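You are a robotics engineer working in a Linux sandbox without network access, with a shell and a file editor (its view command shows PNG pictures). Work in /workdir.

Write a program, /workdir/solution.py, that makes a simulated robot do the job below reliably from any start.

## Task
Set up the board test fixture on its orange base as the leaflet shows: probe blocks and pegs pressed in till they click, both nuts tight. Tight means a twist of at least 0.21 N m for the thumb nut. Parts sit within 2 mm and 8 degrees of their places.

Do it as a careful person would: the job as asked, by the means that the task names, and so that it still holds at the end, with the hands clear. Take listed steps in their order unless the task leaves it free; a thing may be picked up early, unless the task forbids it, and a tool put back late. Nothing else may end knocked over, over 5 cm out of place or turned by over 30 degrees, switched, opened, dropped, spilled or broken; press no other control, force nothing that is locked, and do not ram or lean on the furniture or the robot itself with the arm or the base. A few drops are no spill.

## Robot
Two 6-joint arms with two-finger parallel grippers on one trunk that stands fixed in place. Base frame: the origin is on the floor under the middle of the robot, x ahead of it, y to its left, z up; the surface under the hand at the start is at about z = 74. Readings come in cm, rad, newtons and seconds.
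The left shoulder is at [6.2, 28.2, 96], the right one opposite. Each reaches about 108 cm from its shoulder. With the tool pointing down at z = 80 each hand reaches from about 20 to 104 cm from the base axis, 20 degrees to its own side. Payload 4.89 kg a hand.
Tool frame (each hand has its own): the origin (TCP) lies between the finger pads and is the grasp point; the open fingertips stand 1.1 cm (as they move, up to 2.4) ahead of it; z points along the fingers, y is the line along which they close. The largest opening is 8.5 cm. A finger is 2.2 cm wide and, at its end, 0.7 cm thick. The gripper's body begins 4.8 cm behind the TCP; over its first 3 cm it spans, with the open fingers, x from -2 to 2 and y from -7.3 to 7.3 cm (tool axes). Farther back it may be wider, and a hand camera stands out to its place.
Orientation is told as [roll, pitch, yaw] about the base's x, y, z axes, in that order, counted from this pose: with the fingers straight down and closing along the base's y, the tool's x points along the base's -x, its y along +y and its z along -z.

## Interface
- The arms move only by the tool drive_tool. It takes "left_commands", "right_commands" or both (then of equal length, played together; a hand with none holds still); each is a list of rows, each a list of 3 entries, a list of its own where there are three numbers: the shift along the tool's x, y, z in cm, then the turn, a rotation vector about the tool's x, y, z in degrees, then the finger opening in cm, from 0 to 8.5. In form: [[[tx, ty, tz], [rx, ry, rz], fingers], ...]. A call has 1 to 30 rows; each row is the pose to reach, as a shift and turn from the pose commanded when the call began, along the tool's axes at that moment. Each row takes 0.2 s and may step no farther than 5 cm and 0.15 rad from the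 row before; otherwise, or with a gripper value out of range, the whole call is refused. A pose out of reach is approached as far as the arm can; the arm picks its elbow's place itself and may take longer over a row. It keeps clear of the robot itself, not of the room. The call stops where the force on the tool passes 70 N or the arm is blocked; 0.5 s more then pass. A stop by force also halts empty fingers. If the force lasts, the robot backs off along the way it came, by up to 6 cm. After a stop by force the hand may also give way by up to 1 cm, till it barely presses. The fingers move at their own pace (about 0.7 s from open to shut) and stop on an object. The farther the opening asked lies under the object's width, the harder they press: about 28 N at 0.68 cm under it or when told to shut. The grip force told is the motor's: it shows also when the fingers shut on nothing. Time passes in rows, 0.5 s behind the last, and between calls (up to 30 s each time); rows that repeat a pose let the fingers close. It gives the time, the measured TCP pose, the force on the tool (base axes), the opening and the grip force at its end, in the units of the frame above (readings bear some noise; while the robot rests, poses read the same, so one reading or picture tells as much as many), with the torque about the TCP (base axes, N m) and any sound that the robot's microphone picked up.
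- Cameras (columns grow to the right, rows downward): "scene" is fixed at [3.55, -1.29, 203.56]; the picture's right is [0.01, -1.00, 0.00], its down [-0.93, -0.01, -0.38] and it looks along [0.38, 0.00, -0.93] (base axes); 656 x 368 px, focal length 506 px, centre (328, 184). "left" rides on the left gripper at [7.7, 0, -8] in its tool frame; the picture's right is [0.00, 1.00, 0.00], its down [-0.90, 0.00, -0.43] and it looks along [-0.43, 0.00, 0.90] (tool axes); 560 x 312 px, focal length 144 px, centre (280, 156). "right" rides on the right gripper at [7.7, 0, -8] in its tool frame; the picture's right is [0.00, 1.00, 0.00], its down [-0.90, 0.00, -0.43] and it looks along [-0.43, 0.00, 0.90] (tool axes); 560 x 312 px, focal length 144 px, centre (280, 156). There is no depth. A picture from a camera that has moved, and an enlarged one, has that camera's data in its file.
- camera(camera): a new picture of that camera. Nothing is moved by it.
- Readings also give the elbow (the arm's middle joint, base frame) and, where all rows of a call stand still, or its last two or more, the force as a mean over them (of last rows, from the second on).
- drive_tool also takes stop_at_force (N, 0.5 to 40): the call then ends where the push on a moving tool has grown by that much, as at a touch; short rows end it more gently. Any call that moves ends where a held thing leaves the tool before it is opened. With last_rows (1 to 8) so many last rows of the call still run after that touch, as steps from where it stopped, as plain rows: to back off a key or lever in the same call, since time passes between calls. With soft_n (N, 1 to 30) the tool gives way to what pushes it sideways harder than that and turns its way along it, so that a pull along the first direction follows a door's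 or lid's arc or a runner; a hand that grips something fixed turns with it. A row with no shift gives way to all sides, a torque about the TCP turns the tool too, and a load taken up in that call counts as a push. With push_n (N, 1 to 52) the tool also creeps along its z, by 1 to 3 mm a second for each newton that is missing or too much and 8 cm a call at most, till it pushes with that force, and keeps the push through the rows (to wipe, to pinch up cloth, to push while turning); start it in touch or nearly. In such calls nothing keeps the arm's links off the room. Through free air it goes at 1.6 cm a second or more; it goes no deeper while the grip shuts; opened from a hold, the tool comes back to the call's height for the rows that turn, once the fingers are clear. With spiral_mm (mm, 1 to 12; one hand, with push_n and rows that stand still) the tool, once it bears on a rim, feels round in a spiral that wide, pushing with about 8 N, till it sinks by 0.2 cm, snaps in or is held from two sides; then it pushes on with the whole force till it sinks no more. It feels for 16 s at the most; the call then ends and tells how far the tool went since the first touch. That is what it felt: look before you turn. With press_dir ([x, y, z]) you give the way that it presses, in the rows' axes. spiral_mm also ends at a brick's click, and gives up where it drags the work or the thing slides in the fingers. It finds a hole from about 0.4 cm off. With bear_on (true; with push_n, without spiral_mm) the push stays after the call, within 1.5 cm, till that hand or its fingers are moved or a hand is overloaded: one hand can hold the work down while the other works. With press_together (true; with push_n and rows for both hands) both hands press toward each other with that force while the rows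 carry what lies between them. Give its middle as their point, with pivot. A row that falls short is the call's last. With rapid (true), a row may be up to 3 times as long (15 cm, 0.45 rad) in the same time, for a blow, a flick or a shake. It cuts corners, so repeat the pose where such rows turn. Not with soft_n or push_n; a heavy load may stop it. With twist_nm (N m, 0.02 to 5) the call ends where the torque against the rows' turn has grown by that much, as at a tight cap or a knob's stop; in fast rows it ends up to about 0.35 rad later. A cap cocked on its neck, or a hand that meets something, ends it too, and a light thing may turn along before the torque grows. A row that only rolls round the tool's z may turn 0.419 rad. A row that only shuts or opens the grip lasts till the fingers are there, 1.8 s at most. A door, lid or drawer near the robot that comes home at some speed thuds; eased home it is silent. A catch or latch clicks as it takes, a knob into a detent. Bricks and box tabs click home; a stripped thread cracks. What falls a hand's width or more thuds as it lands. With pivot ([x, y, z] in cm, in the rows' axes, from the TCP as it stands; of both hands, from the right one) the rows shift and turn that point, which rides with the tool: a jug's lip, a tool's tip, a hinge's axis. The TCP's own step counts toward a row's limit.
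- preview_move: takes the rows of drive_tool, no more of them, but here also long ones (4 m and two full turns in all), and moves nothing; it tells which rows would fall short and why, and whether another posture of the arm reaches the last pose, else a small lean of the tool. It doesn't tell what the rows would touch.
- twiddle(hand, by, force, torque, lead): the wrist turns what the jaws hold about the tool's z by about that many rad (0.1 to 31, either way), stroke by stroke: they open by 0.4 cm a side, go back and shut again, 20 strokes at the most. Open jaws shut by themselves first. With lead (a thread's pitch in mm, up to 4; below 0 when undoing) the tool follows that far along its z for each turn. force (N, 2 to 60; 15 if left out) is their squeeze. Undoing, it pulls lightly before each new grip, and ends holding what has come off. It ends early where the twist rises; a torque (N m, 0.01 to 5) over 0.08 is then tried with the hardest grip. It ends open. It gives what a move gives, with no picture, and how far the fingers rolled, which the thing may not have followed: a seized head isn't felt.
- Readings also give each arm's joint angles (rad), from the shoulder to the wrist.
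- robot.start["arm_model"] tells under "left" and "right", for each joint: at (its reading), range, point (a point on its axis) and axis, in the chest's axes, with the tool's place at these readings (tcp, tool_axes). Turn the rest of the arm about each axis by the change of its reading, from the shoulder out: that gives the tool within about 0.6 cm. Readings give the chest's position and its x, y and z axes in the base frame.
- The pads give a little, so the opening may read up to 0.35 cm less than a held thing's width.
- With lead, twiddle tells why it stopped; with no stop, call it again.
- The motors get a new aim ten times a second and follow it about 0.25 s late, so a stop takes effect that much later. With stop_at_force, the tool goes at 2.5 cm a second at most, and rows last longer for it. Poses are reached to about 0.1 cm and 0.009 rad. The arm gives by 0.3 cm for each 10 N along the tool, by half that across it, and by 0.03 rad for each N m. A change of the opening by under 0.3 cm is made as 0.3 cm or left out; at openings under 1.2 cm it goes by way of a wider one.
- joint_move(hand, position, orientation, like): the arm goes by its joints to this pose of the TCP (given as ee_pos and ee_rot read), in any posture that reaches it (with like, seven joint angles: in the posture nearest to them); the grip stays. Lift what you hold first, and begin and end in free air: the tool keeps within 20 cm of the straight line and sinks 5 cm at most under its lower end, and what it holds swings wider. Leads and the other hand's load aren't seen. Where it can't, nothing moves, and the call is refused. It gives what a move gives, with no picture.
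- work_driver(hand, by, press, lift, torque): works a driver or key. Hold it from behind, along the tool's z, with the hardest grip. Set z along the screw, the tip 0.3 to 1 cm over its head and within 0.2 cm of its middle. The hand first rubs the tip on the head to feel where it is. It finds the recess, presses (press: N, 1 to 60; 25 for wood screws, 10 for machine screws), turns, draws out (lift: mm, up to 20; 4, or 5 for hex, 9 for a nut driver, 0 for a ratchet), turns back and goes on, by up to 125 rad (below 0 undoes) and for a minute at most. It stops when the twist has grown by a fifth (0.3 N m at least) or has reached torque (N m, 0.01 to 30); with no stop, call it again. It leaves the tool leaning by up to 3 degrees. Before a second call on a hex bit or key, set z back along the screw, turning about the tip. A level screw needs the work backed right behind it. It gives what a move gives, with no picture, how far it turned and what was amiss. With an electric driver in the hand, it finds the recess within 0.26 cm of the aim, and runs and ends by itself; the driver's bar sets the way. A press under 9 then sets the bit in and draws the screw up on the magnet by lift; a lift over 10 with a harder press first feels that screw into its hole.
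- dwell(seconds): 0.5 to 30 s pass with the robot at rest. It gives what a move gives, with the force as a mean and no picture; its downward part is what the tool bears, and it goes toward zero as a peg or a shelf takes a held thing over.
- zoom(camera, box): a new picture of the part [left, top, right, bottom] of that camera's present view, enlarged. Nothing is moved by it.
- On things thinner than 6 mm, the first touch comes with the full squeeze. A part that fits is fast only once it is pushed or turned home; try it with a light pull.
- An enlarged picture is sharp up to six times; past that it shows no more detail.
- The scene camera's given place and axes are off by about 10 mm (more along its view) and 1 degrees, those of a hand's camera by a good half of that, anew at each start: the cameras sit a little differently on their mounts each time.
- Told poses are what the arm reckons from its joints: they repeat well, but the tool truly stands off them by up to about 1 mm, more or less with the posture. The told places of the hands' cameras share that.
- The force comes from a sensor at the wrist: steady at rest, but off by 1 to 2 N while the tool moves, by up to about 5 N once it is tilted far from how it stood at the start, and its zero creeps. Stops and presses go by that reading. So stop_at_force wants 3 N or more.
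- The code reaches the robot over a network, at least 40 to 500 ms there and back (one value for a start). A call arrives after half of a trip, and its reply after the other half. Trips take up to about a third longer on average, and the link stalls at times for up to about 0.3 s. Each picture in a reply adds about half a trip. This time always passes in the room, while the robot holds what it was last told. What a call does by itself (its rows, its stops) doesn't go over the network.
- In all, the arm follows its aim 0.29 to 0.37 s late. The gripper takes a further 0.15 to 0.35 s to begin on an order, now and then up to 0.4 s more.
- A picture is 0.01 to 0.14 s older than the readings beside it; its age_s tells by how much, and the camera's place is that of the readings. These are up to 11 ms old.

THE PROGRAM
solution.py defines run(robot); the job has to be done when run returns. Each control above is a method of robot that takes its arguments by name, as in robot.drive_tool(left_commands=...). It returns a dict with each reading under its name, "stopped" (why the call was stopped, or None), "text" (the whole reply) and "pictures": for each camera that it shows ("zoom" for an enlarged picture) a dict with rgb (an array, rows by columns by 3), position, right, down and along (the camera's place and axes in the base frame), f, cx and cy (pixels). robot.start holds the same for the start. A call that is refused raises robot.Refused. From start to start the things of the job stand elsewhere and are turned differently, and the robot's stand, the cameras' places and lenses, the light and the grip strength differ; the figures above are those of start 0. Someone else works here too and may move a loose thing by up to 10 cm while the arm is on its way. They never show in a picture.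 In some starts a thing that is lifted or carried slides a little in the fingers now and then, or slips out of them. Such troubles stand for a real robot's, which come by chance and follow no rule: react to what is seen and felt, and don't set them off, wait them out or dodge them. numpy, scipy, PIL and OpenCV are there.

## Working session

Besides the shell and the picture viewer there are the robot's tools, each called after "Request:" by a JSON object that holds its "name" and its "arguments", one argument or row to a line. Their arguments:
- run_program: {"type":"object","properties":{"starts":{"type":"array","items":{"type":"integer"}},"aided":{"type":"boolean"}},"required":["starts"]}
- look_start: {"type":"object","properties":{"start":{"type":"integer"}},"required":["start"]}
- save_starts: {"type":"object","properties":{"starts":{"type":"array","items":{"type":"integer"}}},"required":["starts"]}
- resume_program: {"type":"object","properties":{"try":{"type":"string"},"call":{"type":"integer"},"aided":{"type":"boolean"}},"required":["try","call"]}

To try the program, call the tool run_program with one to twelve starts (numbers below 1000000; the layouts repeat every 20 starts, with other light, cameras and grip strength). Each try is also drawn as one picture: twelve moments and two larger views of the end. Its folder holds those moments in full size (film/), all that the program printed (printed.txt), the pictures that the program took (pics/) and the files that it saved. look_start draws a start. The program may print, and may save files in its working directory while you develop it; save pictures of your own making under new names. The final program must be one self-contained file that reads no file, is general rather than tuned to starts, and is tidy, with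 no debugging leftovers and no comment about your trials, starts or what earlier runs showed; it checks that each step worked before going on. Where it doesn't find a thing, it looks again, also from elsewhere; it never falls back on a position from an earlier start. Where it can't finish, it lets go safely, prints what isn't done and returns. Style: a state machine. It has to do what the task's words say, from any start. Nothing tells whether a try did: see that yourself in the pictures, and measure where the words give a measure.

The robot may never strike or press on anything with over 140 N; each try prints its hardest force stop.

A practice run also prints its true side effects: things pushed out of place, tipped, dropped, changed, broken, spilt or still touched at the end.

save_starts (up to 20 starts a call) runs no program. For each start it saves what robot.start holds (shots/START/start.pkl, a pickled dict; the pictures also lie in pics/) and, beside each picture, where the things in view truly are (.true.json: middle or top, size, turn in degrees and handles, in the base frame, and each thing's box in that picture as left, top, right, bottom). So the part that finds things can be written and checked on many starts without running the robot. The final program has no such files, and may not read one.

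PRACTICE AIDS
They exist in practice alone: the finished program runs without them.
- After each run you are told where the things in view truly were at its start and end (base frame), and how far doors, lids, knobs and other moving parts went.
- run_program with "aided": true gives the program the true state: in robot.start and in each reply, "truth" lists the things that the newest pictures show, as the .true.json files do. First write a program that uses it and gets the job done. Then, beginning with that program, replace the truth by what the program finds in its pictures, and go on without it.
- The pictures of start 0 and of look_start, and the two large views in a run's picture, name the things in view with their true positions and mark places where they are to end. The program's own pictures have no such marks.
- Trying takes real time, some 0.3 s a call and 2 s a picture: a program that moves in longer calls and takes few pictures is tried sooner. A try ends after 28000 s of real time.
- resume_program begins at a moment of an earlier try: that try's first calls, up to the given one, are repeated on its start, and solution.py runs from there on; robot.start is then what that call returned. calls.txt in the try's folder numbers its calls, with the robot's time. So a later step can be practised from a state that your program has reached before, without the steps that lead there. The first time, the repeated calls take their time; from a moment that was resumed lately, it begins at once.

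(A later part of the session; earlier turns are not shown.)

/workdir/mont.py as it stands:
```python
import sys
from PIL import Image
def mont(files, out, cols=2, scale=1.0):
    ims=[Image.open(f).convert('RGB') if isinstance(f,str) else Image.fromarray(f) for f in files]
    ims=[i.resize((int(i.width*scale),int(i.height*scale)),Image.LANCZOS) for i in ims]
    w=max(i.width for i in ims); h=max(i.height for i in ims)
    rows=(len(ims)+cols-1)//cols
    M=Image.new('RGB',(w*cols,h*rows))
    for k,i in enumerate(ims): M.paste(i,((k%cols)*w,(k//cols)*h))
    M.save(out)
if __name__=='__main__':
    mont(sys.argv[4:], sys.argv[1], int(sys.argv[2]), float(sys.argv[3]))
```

View /workdir/v/a.png

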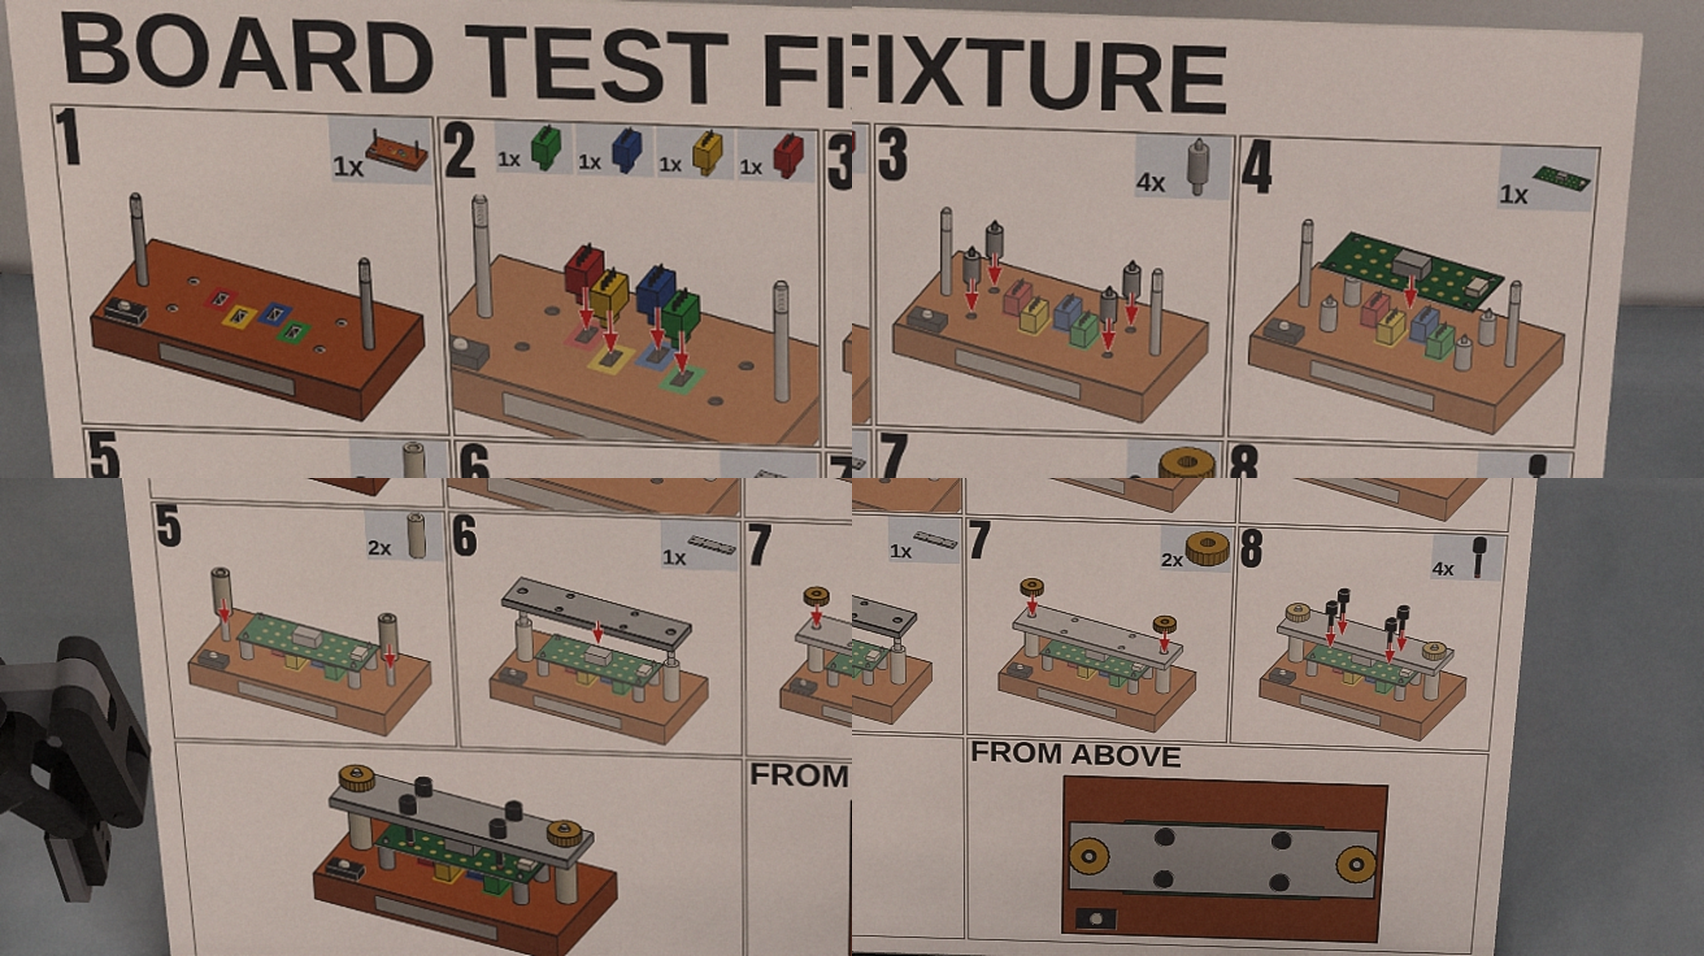

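View /workdir/v/b.png

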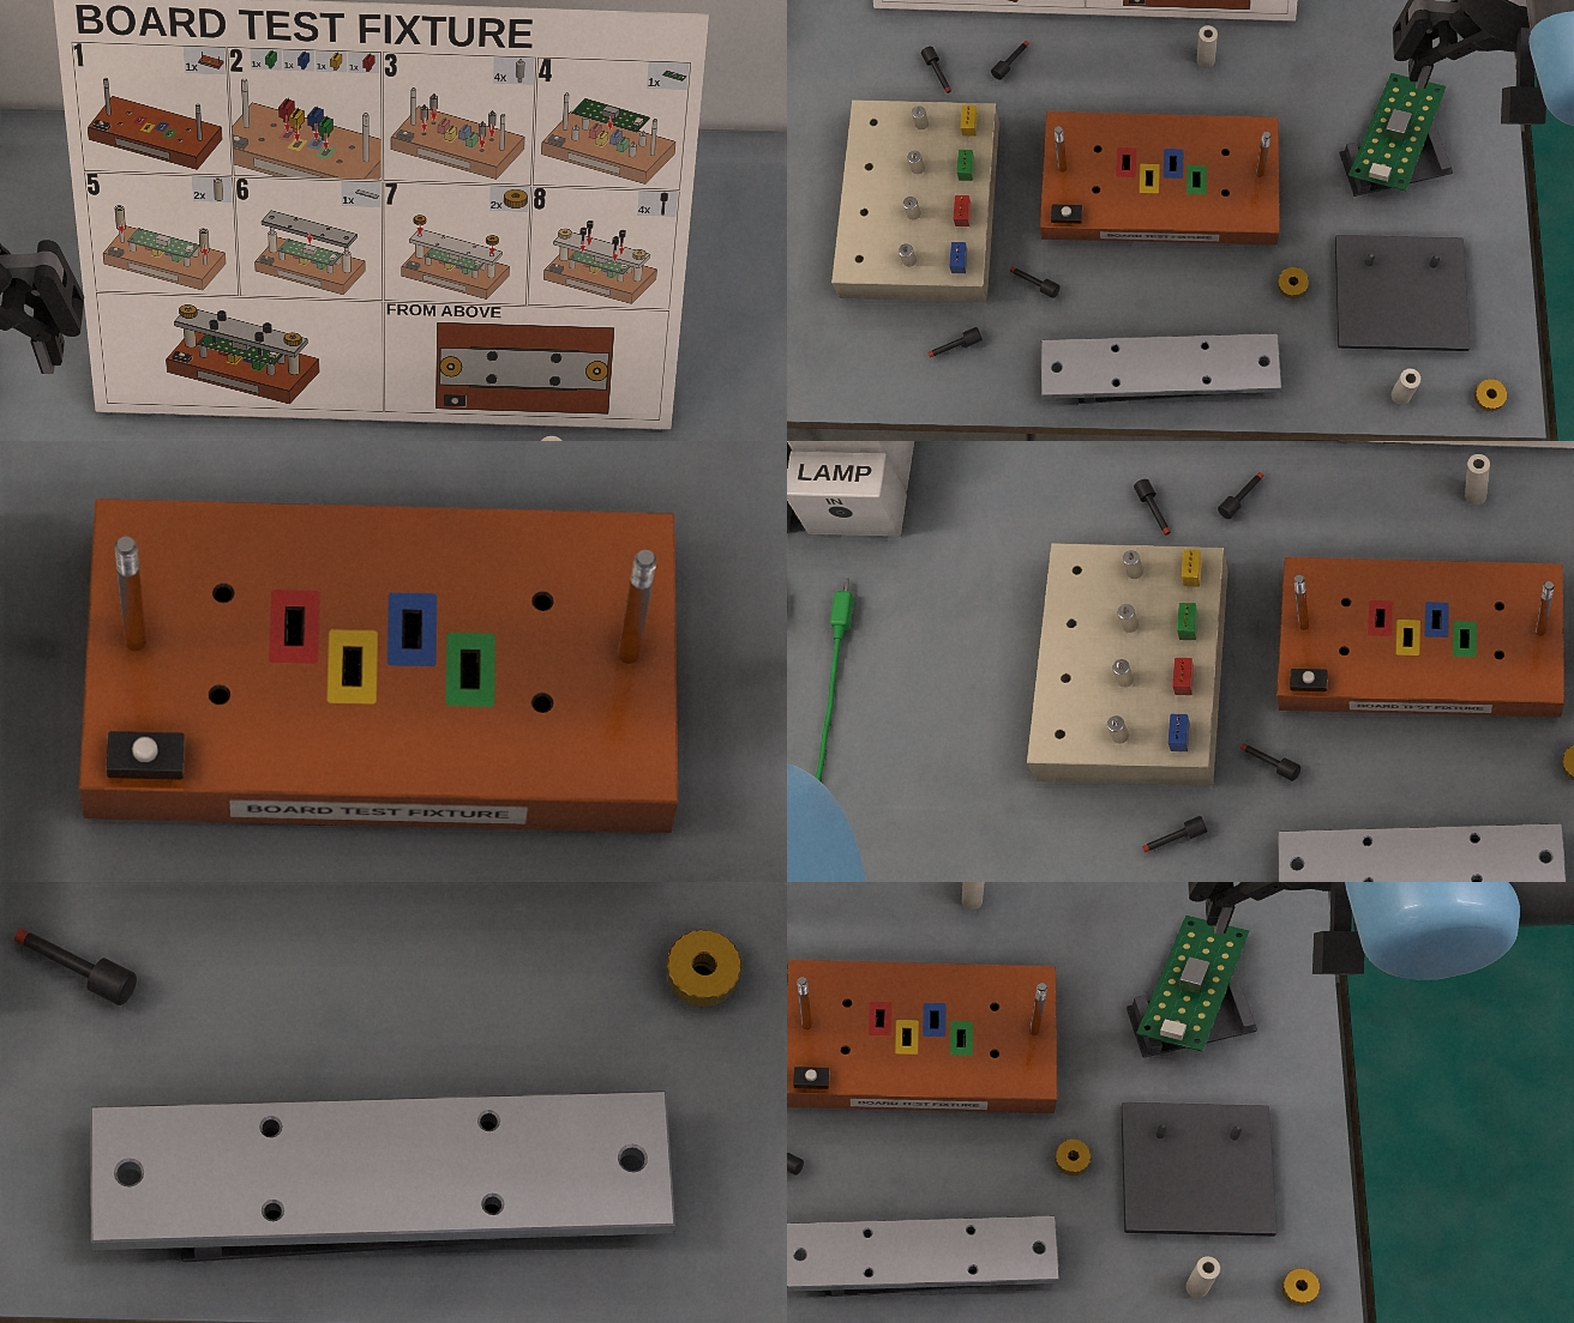

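```bash
cd /workdir; cat > t1.py << 'EOF'
import pickle, json, numpy as np
from PIL import Image
from mont import mont
ims=[]
for s in range(20):
    d=pickle.load(open(f'shots/{s}/start.pkl','rb'))
    p=d['pictures']['scene']
    ims.append(np.array(p['rgb']))
    print(s, p['position'], p['along'], p['f'], d['left_ee_pos'], d['right_ee_pos'], d['chest position'], d['chest axes'][0])
    t=json.load(open(f'shots/{s}/pics/000_scene.true.json'))
    print('   ', '; '.join(f"{x['name'].replace('probe block','').replace('support ','').replace('pressure ','').replace('spacer ','')} {x['centre']} {x['yaw']:.0f} t{x['tilt']}" for x in t['things']))
mont(ims[:6],'v/a.png',2,1.3);mont(ims[6:12],'v/b.png',2,1.3);mont(ims[12:20],'v/c.png',2,1.2)
EOF
python3 t1.py
```

```text
0 [  3.55  -1.29 203.56] [ 0.3773  0.0034 -0.9261] 505.5 [71.14, 29.43, 99.26] [58.98, -25.68, 105.7] [0.01, -0.01, 96.0] [1.0, 0.0, 0.0]
    fixture base [63.7, -2.0, 79.6] -90 t0; post [53.8, 20.5, 79.0] -90 t0; post [58.4, 20.5, 79.0] -90 t0; post [63.0, 20.5, 79.0] -90 t0; post [67.6, 20.5, 79.0] -90 t0; main board [69.5, -24.6, 76.4] 158 t14; bridge [44.9, -2.3, 76.3] -87 t0; sleeve [77.4, -6.2, 76.6] -59 t0; sleeve [43.4, -24.1, 76.6] 101 t0; blue  [53.8, 16.0, 78.7] -90 t0; red  [58.4, 16.0, 78.7] -90 t0; green  [63.0, 16.0, 78.7] -90 t0; yellow  [67.6, 16.0, 78.7] -90 t0; peg [53.5, 9.5, 74.6] 61 t83; peg [47.1, 16.4, 74.6] 114 t83; peg [75.2, 20.0, 74.6] -150 t83
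1 [ 25.92   6.08 209.7 ] [ 0.2318 -0.0197 -0.9726] 505.5 [49.97, 32.97, 105.93] [55.84, -5.13, 104.19] [-0.0, 0.0, 96.02] [1.0, 0.0, 0.0]
    fixture base [68.7, 3.0, 79.6] -90 t0; post [57.9, 25.7, 79.0] -88 t0; post [62.5, 25.9, 79.0] -88 t0; post [67.1, 26.0, 79.0] -88 t0; post [71.7, 26.2, 79.0] -88 t0; main board [54.9, -31.4, 74.7] -177 t0; bridge [54.7, 2.0, 76.3] -91 t0; sleeve [79.9, -4.7, 76.6] 9 t0; sleeve [47.4, -8.4, 76.6] -162 t0; blue  [58.1, 21.2, 78.7] -88 t0; red  [62.7, 21.4, 78.7] -88 t0; green  [67.3, 21.5, 78.7] -88 t0; yellow  [71.9, 21.7, 78.7] -88 t0; peg [56.1, 15.4, 74.6] -172 t83; peg [65.8, 16.5, 74.6] -21 t83; peg [79.2, 11.3, 74.6] -115 t83
2 [ 27.61  -7.44 180.47] [ 0.2771 -0.0349 -0.9602] 505.5 [58.06, 21.61, 102.84] [70.49, -28.6, 101.12] [-0.01, -0.02, 96.01] [1.0, 0.0004, 0.0]
    fixture base [60.5, -4.0, 79.6] 174 t0; post [47.1, 14.0, 79.0] -96 t0; post [51.6, 13.5, 79.0] -96 t0; post [56.2, 13.0, 79.0] -96 t0; post [60.8, 12.5, 79.0] -96 t0; main board [70.7, -27.0, 76.0] 84 t10; bridge [44.2, -7.0, 76.3] -92 t0; sleeve [49.3, -24.3, 77.4] 44 t0; sleeve [42.2, -40.4, 76.6] 37 t0; blue  [46.6, 9.5, 78.7] -96 t0; red  [51.2, 9.0, 78.7] -96 t0; green  [55.7, 8.6, 78.7] -96 t0; yellow  [60.3, 8.1, 78.7] -96 t0; peg [72.2, 7.2, 74.6] -43 t83; peg [36.2, 4.5, 74.6] -60 t83; peg [68.3, 27.2, 74.6] 35 t83
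3 [ 33.8    0.55 184.28] [ 0.1449  0.0062 -0.9894] 368.6 [55.81, 29.79, 105.72] [65.13, -26.96, 104.71] [0.03, -0.0, 96.01] [1.0, 0.0, 0.0]
    fixture base [62.1, -6.2, 79.6] 178 t0; post [43.7, 22.0, 79.0] -100 t0; post [48.3, 21.2, 79.0] -100 t0; post [52.8, 20.4, 79.0] -100 t0; post [57.3, 19.6, 79.0] -100 t0; main board [65.0, -33.9, 75.8] 145 t9; bridge [44.7, -3.7, 76.3] -95 t0; sleeve [44.0, -28.2, 77.4] 13 t0; sleeve [38.4, -2.6, 76.6] -179 t0; blue  [42.9, 17.6, 78.7] -100 t0; red  [47.5, 16.8, 78.7] -100 t0; green  [52.0, 16.0, 78.7] -100 t0; yellow  [56.5, 15.1, 78.7] -100 t0; peg [63.6, 35.6, 74.6] 168 t83; peg [56.3, 4.3, 74.6] 121 t83; peg [37.0, 5.5, 74.6] -155 t83
4 [ 25.43   5.34 170.91] [ 0.3409 -0.0389 -0.9393] 392.7 [61.47, 30.7, 102.31] [68.83, -24.57, 103.98] [-0.01, 0.0, 95.98] [1.0, 0.0, 0.0]
    fixture base [68.7, -2.0, 79.6] -90 t0; post [65.5, 22.2, 79.0] -106 t0; post [69.9, 21.0, 79.0] -106 t0; post [74.3, 19.7, 79.0] -106 t0; post [78.7, 18.4, 79.0] -106 t0; main board [74.0, -22.9, 76.5] 166 t0; bridge [53.5, -0.9, 76.3] -96 t0; sleeve [49.1, -25.5, 74.9] -89 t90; sleeve [46.2, -23.4, 76.6] 12 t0; blue  [64.2, 17.9, 78.7] -106 t0; red  [68.7, 16.6, 78.7] -106 t0; green  [73.1, 15.4, 78.7] -106 t0; yellow  [77.5, 14.1, 78.7] -106 t0; peg [46.2, -5.5, 74.6] -113 t83; peg [52.4, 27.6, 74.6] 34 t83; peg [79.0, -2.5, 74.6] 37 t83
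5 [ 27.69  -9.41 181.43] [ 0.2298  0.1083 -0.9672] 390.7 [54.05, 33.02, 109.72] [64.12, -8.49, 100.96] [0.0, -0.0, 95.99] [1.0, 0.0, 0.0]
    fixture base [65.3, 4.9, 79.6] 92 t0; post [54.3, 27.0, 79.0] -89 t0; post [58.9, 27.1, 79.0] -89 t0; post [63.5, 27.2, 79.0] -89 t0; post [68.1, 27.3, 79.0] -89 t0; main board [68.9, -28.2, 75.8] 150 t9; bridge [51.8, 3.9, 76.3] -96 t0; sleeve [43.5, -5.1, 76.6] -145 t0; sleeve [43.5, -11.9, 76.6] -24 t0; blue  [54.4, 22.5, 78.7] -89 t0; red  [59.0, 22.6, 78.7] -89 t0; green  [63.6, 22.7, 78.7] -89 t0; yellow  [68.2, 22.8, 78.7] -89 t0; peg [53.1, 17.9, 74.6] -177 t83; peg [44.9, 21.5, 74.6] 118 t83; peg [52.0, 38.1, 74.6] -35 t83
6 [ 44.47 -11.57 176.09] [ 0.188   0.0198 -0.982 ] 424.8 [56.15, 19.05, 107.47] [52.79, -18.85, 106.97] [-0.02, -0.02, 96.01] [1.0, 0.0, 0.0]
    fixture base [68.7, -7.0, 79.6] -90 t0; post [58.8, 15.5, 79.0] -90 t0; post [63.4, 15.5, 79.0] -90 t0; post [68.0, 15.5, 79.0] -90 t0; post [72.6, 15.5, 79.0] -90 t0; main board [75.9, -24.5, 76.4] 13 t14; bridge [54.7, -5.6, 76.3] -90 t0; sleeve [54.4, -28.9, 77.4] 176 t0; sleeve [60.5, -38.2, 76.6] -178 t0; blue  [58.8, 11.0, 78.7] -90 t0; red  [63.4, 11.0, 78.7] -90 t0; green  [68.0, 11.0, 78.7] -90 t0; yellow  [72.6, 11.0, 78.7] -90 t0; peg [54.9, 24.8, 74.6] -18 t83; peg [81.0, -7.4, 74.6] -108 t83; peg [47.9, 5.7, 74.6] -118 t83
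7 [ 25.38   6.27 176.33] [ 0.2297  0.0258 -0.9729] 424.2 [68.68, 35.78, 99.89] [53.96, -15.1, 107.05] [-0.01, -0.01, 96.0] [1.0, 0.0, 0.0]
    fixture base [53.7, 3.0, 79.6] -90 t0; post [43.8, 25.5, 79.0] -90 t0; post [48.4, 25.5, 79.0] -90 t0; post [53.0, 25.5, 79.0] -90 t0; post [57.6, 25.5, 79.0] -90 t0; main board [60.6, -14.4, 76.2] -3 t21; bridge [36.2, 5.3, 76.3] -110 t0; sleeve [64.2, 2.5, 76.6] 9 t0; sleeve [44.1, -10.2, 76.6] -47 t0; blue  [43.8, 21.0, 78.7] -90 t0; red  [48.4, 21.0, 78.7] -90 t0; green  [53.0, 21.0, 78.7] -90 t0; yellow  [57.6, 21.0, 78.7] -90 t0; peg [54.3, 16.7, 74.6] 171 t83; peg [34.4, 35.4, 74.6] -3 t83; peg [45.8, 15.4, 74.6] 86 t83
8 [ 39.31  11.37 169.3 ] [ 0.3558 -0.0667 -0.9322] 505.5 [63.66, 34.7, 106.93] [52.87, -18.58, 109.49] [0.01, 0.0, 96.0] [1.0, 0.0, 0.0]
    fixture base [71.3, 2.6, 79.6] -180 t0; post [62.8, 23.7, 79.0] -90 t0; post [67.4, 23.7, 79.0] -90 t0; post [72.0, 23.6, 79.0] -90 t0; post [76.6, 23.6, 79.0] -90 t0; main board [73.5, -22.5, 76.5] -53 t16; bridge [53.5, 2.8, 76.3] -87 t0; sleeve [52.8, -28.9, 77.4] 57 t0; sleeve [75.7, -7.0, 76.6] 62 t0; blue  [62.8, 19.2, 78.7] -90 t0; red  [67.4, 19.2, 78.7] -90 t0; green  [72.0, 19.1, 78.7] -90 t0; yellow  [76.6, 19.1, 78.7] -90 t0; peg [62.0, 12.0, 74.6] 165 t83; peg [74.7, 12.5, 74.6] 4 t83; peg [71.1, -5.9, 74.6] 49 t85
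9 [ 28.87  31.65 174.23] [ 0.169  -0.3132 -0.9345] 371.6 [61.53, 36.57, 100.62] [59.66, -11.92, 100.04] [0.02, 0.0, 95.99] [1.0, 0.0, 0.0]
    fixture base [53.7, 3.0, 79.6] -90 t0; post [39.1, 23.2, 79.0] -89 t0; post [43.7, 23.3, 79.0] -89 t0; post [48.3, 23.4, 79.0] -89 t0; post [52.9, 23.4, 79.0] -89 t0; main board [60.8, -18.8, 76.5] 46 t0; bridge [38.1, 3.5, 76.3] -90 t0; sleeve [44.6, -8.8, 76.6] -137 t0; sleeve [49.2, -29.1, 76.6] 110 t0; blue  [39.1, 18.7, 78.7] -89 t0; red  [43.7, 18.8, 78.7] -89 t0; green  [48.3, 18.9, 78.7] -89 t0; yellow  [52.9, 18.9, 78.7] -89 t0; peg [66.4, 7.1, 74.6] -154 t83; peg [53.4, 40.0, 74.6] -8 t83; peg [66.0, 27.5, 74.6] 125 t83
10 [ 24.29  22.08 178.84] [ 0.2128 -0.1796 -0.9605] 465.6 [56.56, 48.03, 99.68] [55.81, -5.01, 100.38] [0.01, 0.01, 95.99] [1.0, 0.0, 0.0]
    fixture base [54.5, 5.3, 79.6] 81 t0; post [38.9, 29.7, 79.0] -102 t0; post [43.4, 28.8, 79.0] -102 t0; post [47.9, 27.8, 79.0] -102 t0; post [52.4, 26.9, 79.0] -102 t0; main board [61.8, -22.2, 76.3] -71 t16; bridge [39.2, 3.0, 76.3] -92 t0; sleeve [65.8, 4.1, 76.6] 38 t0; sleeve [42.6, -11.2, 76.6] -164 t0; blue  [38.0, 25.3, 78.7] -102 t0; red  [42.5, 24.4, 78.7] -102 t0; green  [47.0, 23.4, 78.7] -102 t0; yellow  [51.5, 22.5, 78.7] -102 t0; peg [44.6, 3.9, 74.6] 54 t83; peg [31.9, -3.3, 74.6] -132 t83; peg [32.6, 10.8, 74.6] 97 t83
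11 [ 15.38  23.47 178.1 ] [ 0.263  -0.2087 -0.942 ] 493.9 [58.97, 44.68, 108.05] [54.82, -11.85, 99.19] [-0.0, -0.0, 96.01] [1.0, 0.0, 0.0]
    fixture base [53.7, 8.0, 79.6] -90 t0; post [43.8, 30.5, 79.0] -90 t0; post [48.4, 30.5, 79.0] -90 t0; post [53.0, 30.5, 79.0] -90 t0; post [57.6, 30.5, 79.0] -90 t0; main board [57.9, -17.5, 76.1] -101 t33; bridge [36.3, 3.9, 76.3] -94 t0; sleeve [33.7, -22.9, 76.6] 72 t0; sleeve [33.9, -13.6, 76.6] -10 t0; blue  [43.8, 26.0, 78.7] -90 t0; red  [48.4, 26.0, 78.7] -90 t0; green  [53.0, 26.0, 78.7] -90 t0; yellow  [57.6, 26.0, 78.7] -90 t0; peg [39.6, 40.9, 74.6] 165 t83; peg [65.9, 32.5, 74.6] 109 t83; peg [64.9, 14.8, 74.6] -19 t83
12 [ 27.73   0.38 181.04] [ 0.0979 -0.0215 -0.995 ] 373.0 [59.8, 40.52, 100.84] [53.43, -16.85, 104.4] [0.01, 0.0, 95.99] [1.0, 0.0, 0.0]
    fixture base [50.8, 2.7, 79.6] -87 t0; post [42.3, 23.0, 79.0] -92 t0; post [46.9, 22.8, 79.0] -92 t0; post [51.5, 22.7, 79.0] -92 t0; post [56.1, 22.5, 79.0] -92 t0; main board [60.0, -20.6, 76.0] -175 t21; bridge [39.2, 3.0, 76.3] -92 t0; sleeve [34.5, -16.0, 76.6] -3 t0; sleeve [32.2, -24.5, 76.6] -164 t0; blue  [42.1, 18.5, 78.7] -92 t0; red  [46.7, 18.3, 78.7] -92 t0; green  [51.3, 18.2, 78.7] -92 t0; yellow  [55.9, 18.0, 78.7] -92 t0; peg [43.9, 35.1, 74.6] 163 t83; peg [31.5, 1.9, 74.6] -148 t83; peg [75.3, 23.7, 74.6] 138 t83
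13 [ 37.82   8.71 181.59] [ 0.2188 -0.1569 -0.9631] 474.1 [59.18, 33.61, 104.91] [54.34, -13.81, 106.37] [-0.0, -0.01, 96.02] [1.0, 0.0, 0.0]
    fixture base [71.5, 3.1, 79.6] 11 t0; post [62.5, 20.4, 79.0] -91 t0; post [67.1, 20.3, 79.0] -91 t0; post [71.7, 20.2, 79.0] -91 t0; post [76.3, 20.1, 79.0] -91 t0; main board [82.0, -30.4, 76.0] 63 t28; bridge [51.4, -5.8, 76.3] -99 t0; sleeve [76.6, -10.1, 76.6] -71 t0; sleeve [53.9, -33.5, 74.9] 177 t90; blue  [62.4, 15.9, 78.7] -91 t0; red  [67.0, 15.8, 78.7] -91 t0; green  [71.6, 15.7, 78.7] -91 t0; yellow  [76.2, 15.6, 78.7] -91 t0; peg [54.0, 9.7, 74.6] 125 t83; peg [70.8, 34.7, 74.6] 125 t83; peg [52.9, 16.4, 74.6] 126 t83
14 [ 14.38  28.99 208.06] [ 0.3281 -0.2497 -0.9111] 505.5 [62.55, 36.34, 103.21] [55.11, -10.55, 108.88] [0.01, -0.01, 96.02] [1.0, 0.0004, 0.0]
    fixture base [63.7, -2.0, 79.6] -90 t0; post [48.6, 19.8, 79.0] -84 t0; post [53.2, 20.2, 79.0] -84 t0; post [57.8, 20.7, 79.0] -84 t0; post [62.3, 21.1, 79.0] -84 t0; main board [71.1, -23.1, 76.0] 4 t12; bridge [51.0, -2.7, 76.3] -78 t0; sleeve [54.4, -16.6, 76.6] -11 t0; sleeve [41.9, 3.0, 76.6] -145 t0; blue  [49.0, 15.3, 78.7] -84 t0; red  [53.6, 15.8, 78.7] -84 t0; green  [58.2, 16.2, 78.7] -84 t0; yellow  [62.8, 16.7, 78.7] -84 t0; peg [71.8, 17.8, 74.6] -170 t83; peg [69.7, 24.1, 74.6] 164 t83; peg [42.9, -1.1, 74.6] -12 t83
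15 [ 18.97 -11.55 176.76] [ 0.3114  0.149  -0.9385] 381.0 [60.53, 43.17, 105.93] [64.11, -18.76, 100.07] [-0.01, -0.01, 96.0] [1.0, 0.0, 0.0]
    fixture base [66.1, 1.5, 79.6] -147 t0; post [52.4, 26.4, 79.0] -88 t0; post [57.0, 26.5, 79.0] -88 t0; post [61.5, 26.7, 79.0] -88 t0; post [66.1, 26.8, 79.0] -88 t0; main board [72.4, -23.9, 76.2] 173 t26; bridge [49.2, 3.0, 76.3] -92 t0; sleeve [72.1, 17.9, 76.6] -126 t0; sleeve [44.1, -16.6, 76.6] 5 t0; blue  [52.5, 21.9, 78.7] -88 t0; red  [57.1, 22.0, 78.7] -88 t0; green  [61.7, 22.2, 78.7] -88 t0; yellow  [66.3, 22.3, 78.7] -88 t0; peg [40.9, 3.3, 74.5] 150 t81; peg [75.6, 39.8, 74.6] 119 t83; peg [42.6, 12.4, 74.6] -43 t83
16 [ 15.6    7.2  179.63] [ 0.3608 -0.1873 -0.9137] 476.4 [51.84, 21.38, 109.52] [55.95, -23.83, 103.06] [-0.01, 0.02, 95.99] [1.0, 0.0, 0.0]
    fixture base [58.7, -12.0, 79.6] -90 t0; post [42.3, 11.5, 79.0] -83 t0; post [46.8, 12.0, 79.0] -83 t0; post [51.4, 12.6, 79.0] -83 t0; post [56.0, 13.1, 79.0] -83 t0; main board [67.0, -44.5, 76.1] -117 t11; bridge [46.1, -13.3, 76.3] -101 t0; sleeve [70.7, -21.2, 76.6] -63 t0; sleeve [38.0, -22.7, 76.6] -15 t0; blue  [42.8, 7.0, 78.7] -83 t0; red  [47.4, 7.5, 78.7] -83 t0; green  [52.0, 8.1, 78.7] -83 t0; yellow  [56.5, 8.6, 78.7] -83 t0; peg [69.8, -2.7, 74.6] -16 t83; peg [39.0, 20.6, 74.6] 47 t83; peg [60.1, 27.3, 74.6] 54 t83
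17 [ 22.19  93.19 108.43] [ 0.3801 -0.8823 -0.2777] 470.8 [59.65, 50.32, 103.9] [55.95, -3.03, 108.61] [0.0, -0.0, 96.01] [1.0, 0.0004, 0.0]
    fixture base [56.6, 6.4, 79.6] -45 t0; post [41.6, 28.8, 79.0] -92 t0; post [46.2, 28.7, 79.0] -92 t0; post [50.8, 28.5, 79.0] -92 t0; post [55.4, 28.3, 79.0] -92 t0; main board [55.1, -18.4, 76.5] -78 t0; bridge [36.6, 5.6, 76.3] -74 t0; sleeve [67.3, -11.2, 76.6] -67 t0; sleeve [62.2, -9.2, 76.6] -109 t0; blue  [41.4, 24.3, 78.7] -92 t0; red  [46.0, 24.2, 78.7] -92 t0; green  [50.6, 24.0, 78.7] -92 t0; yellow  [55.2, 23.8, 78.7] -92 t0; peg [63.7, 30.4, 74.6] 111 t83; peg [32.3, 30.6, 74.6] 67 t83; peg [35.0, 42.2, 74.6] 152 t83
18 [ 26.22  -8.09 181.96] [ 0.2871  0.0339 -0.9573] 437.8 [57.49, 26.08, 106.79] [65.23, -23.94, 105.34] [0.02, -0.02, 96.01] [1.0, 0.0, 0.0]
    fixture base [68.7, -2.0, 79.6] -90 t0; post [55.4, 19.1, 79.0] -86 t0; post [59.9, 19.4, 79.0] -86 t0; post [64.5, 19.7, 79.0] -86 t0; post [69.1, 20.0, 79.0] -86 t0; main board [77.1, -36.8, 74.7] 10 t0; bridge [55.1, -1.0, 76.3] -97 t0; sleeve [45.9, -4.1, 76.6] 89 t0; sleeve [51.7, -34.3, 76.6] 104 t0; blue  [55.6, 14.6, 78.7] -86 t0; red  [60.2, 14.9, 78.7] -86 t0; green  [64.8, 15.2, 78.7] -86 t0; yellow  [69.4, 15.5, 78.7] -86 t0; peg [67.5, 32.5, 74.6] 59 t83; peg [76.1, 34.2, 74.6] -86 t83; peg [79.9, 4.3, 74.6] -31 t83
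19 [ 24.96  -9.8  176.81] [ 0.3146  0.0795 -0.9459] 379.6 [68.11, 43.37, 102.26] [67.56, -26.93, 105.81] [0.01, 0.01, 95.99] [1.0, 0.0, 0.0]
    fixture base [65.9, -5.8, 79.6] 0 t0; post [53.8, 20.5, 79.0] -90 t0; post [58.4, 20.5, 79.0] -90 t0; post [63.0, 20.5, 79.0] -90 t0; post [67.6, 20.5, 79.0] -90 t0; main board [66.3, -27.6, 76.5] -89 t0; bridge [47.4, -0.7, 76.3] -106 t0; sleeve [62.1, -31.7, 76.1] 92 t59; sleeve [48.1, -16.8, 76.6] 119 t0; blue  [53.8, 16.0, 78.7] -90 t0; red  [58.4, 16.0, 78.7] -90 t0; green  [63.0, 16.0, 78.7] -90 t0; yellow  [67.6, 16.0, 78.7] -90 t0; peg [58.5, 7.9, 74.6] 19 t83; peg [72.8, 15.2, 74.6] 76 t83; peg [45.7, 17.8, 74.6] 133 t83
```

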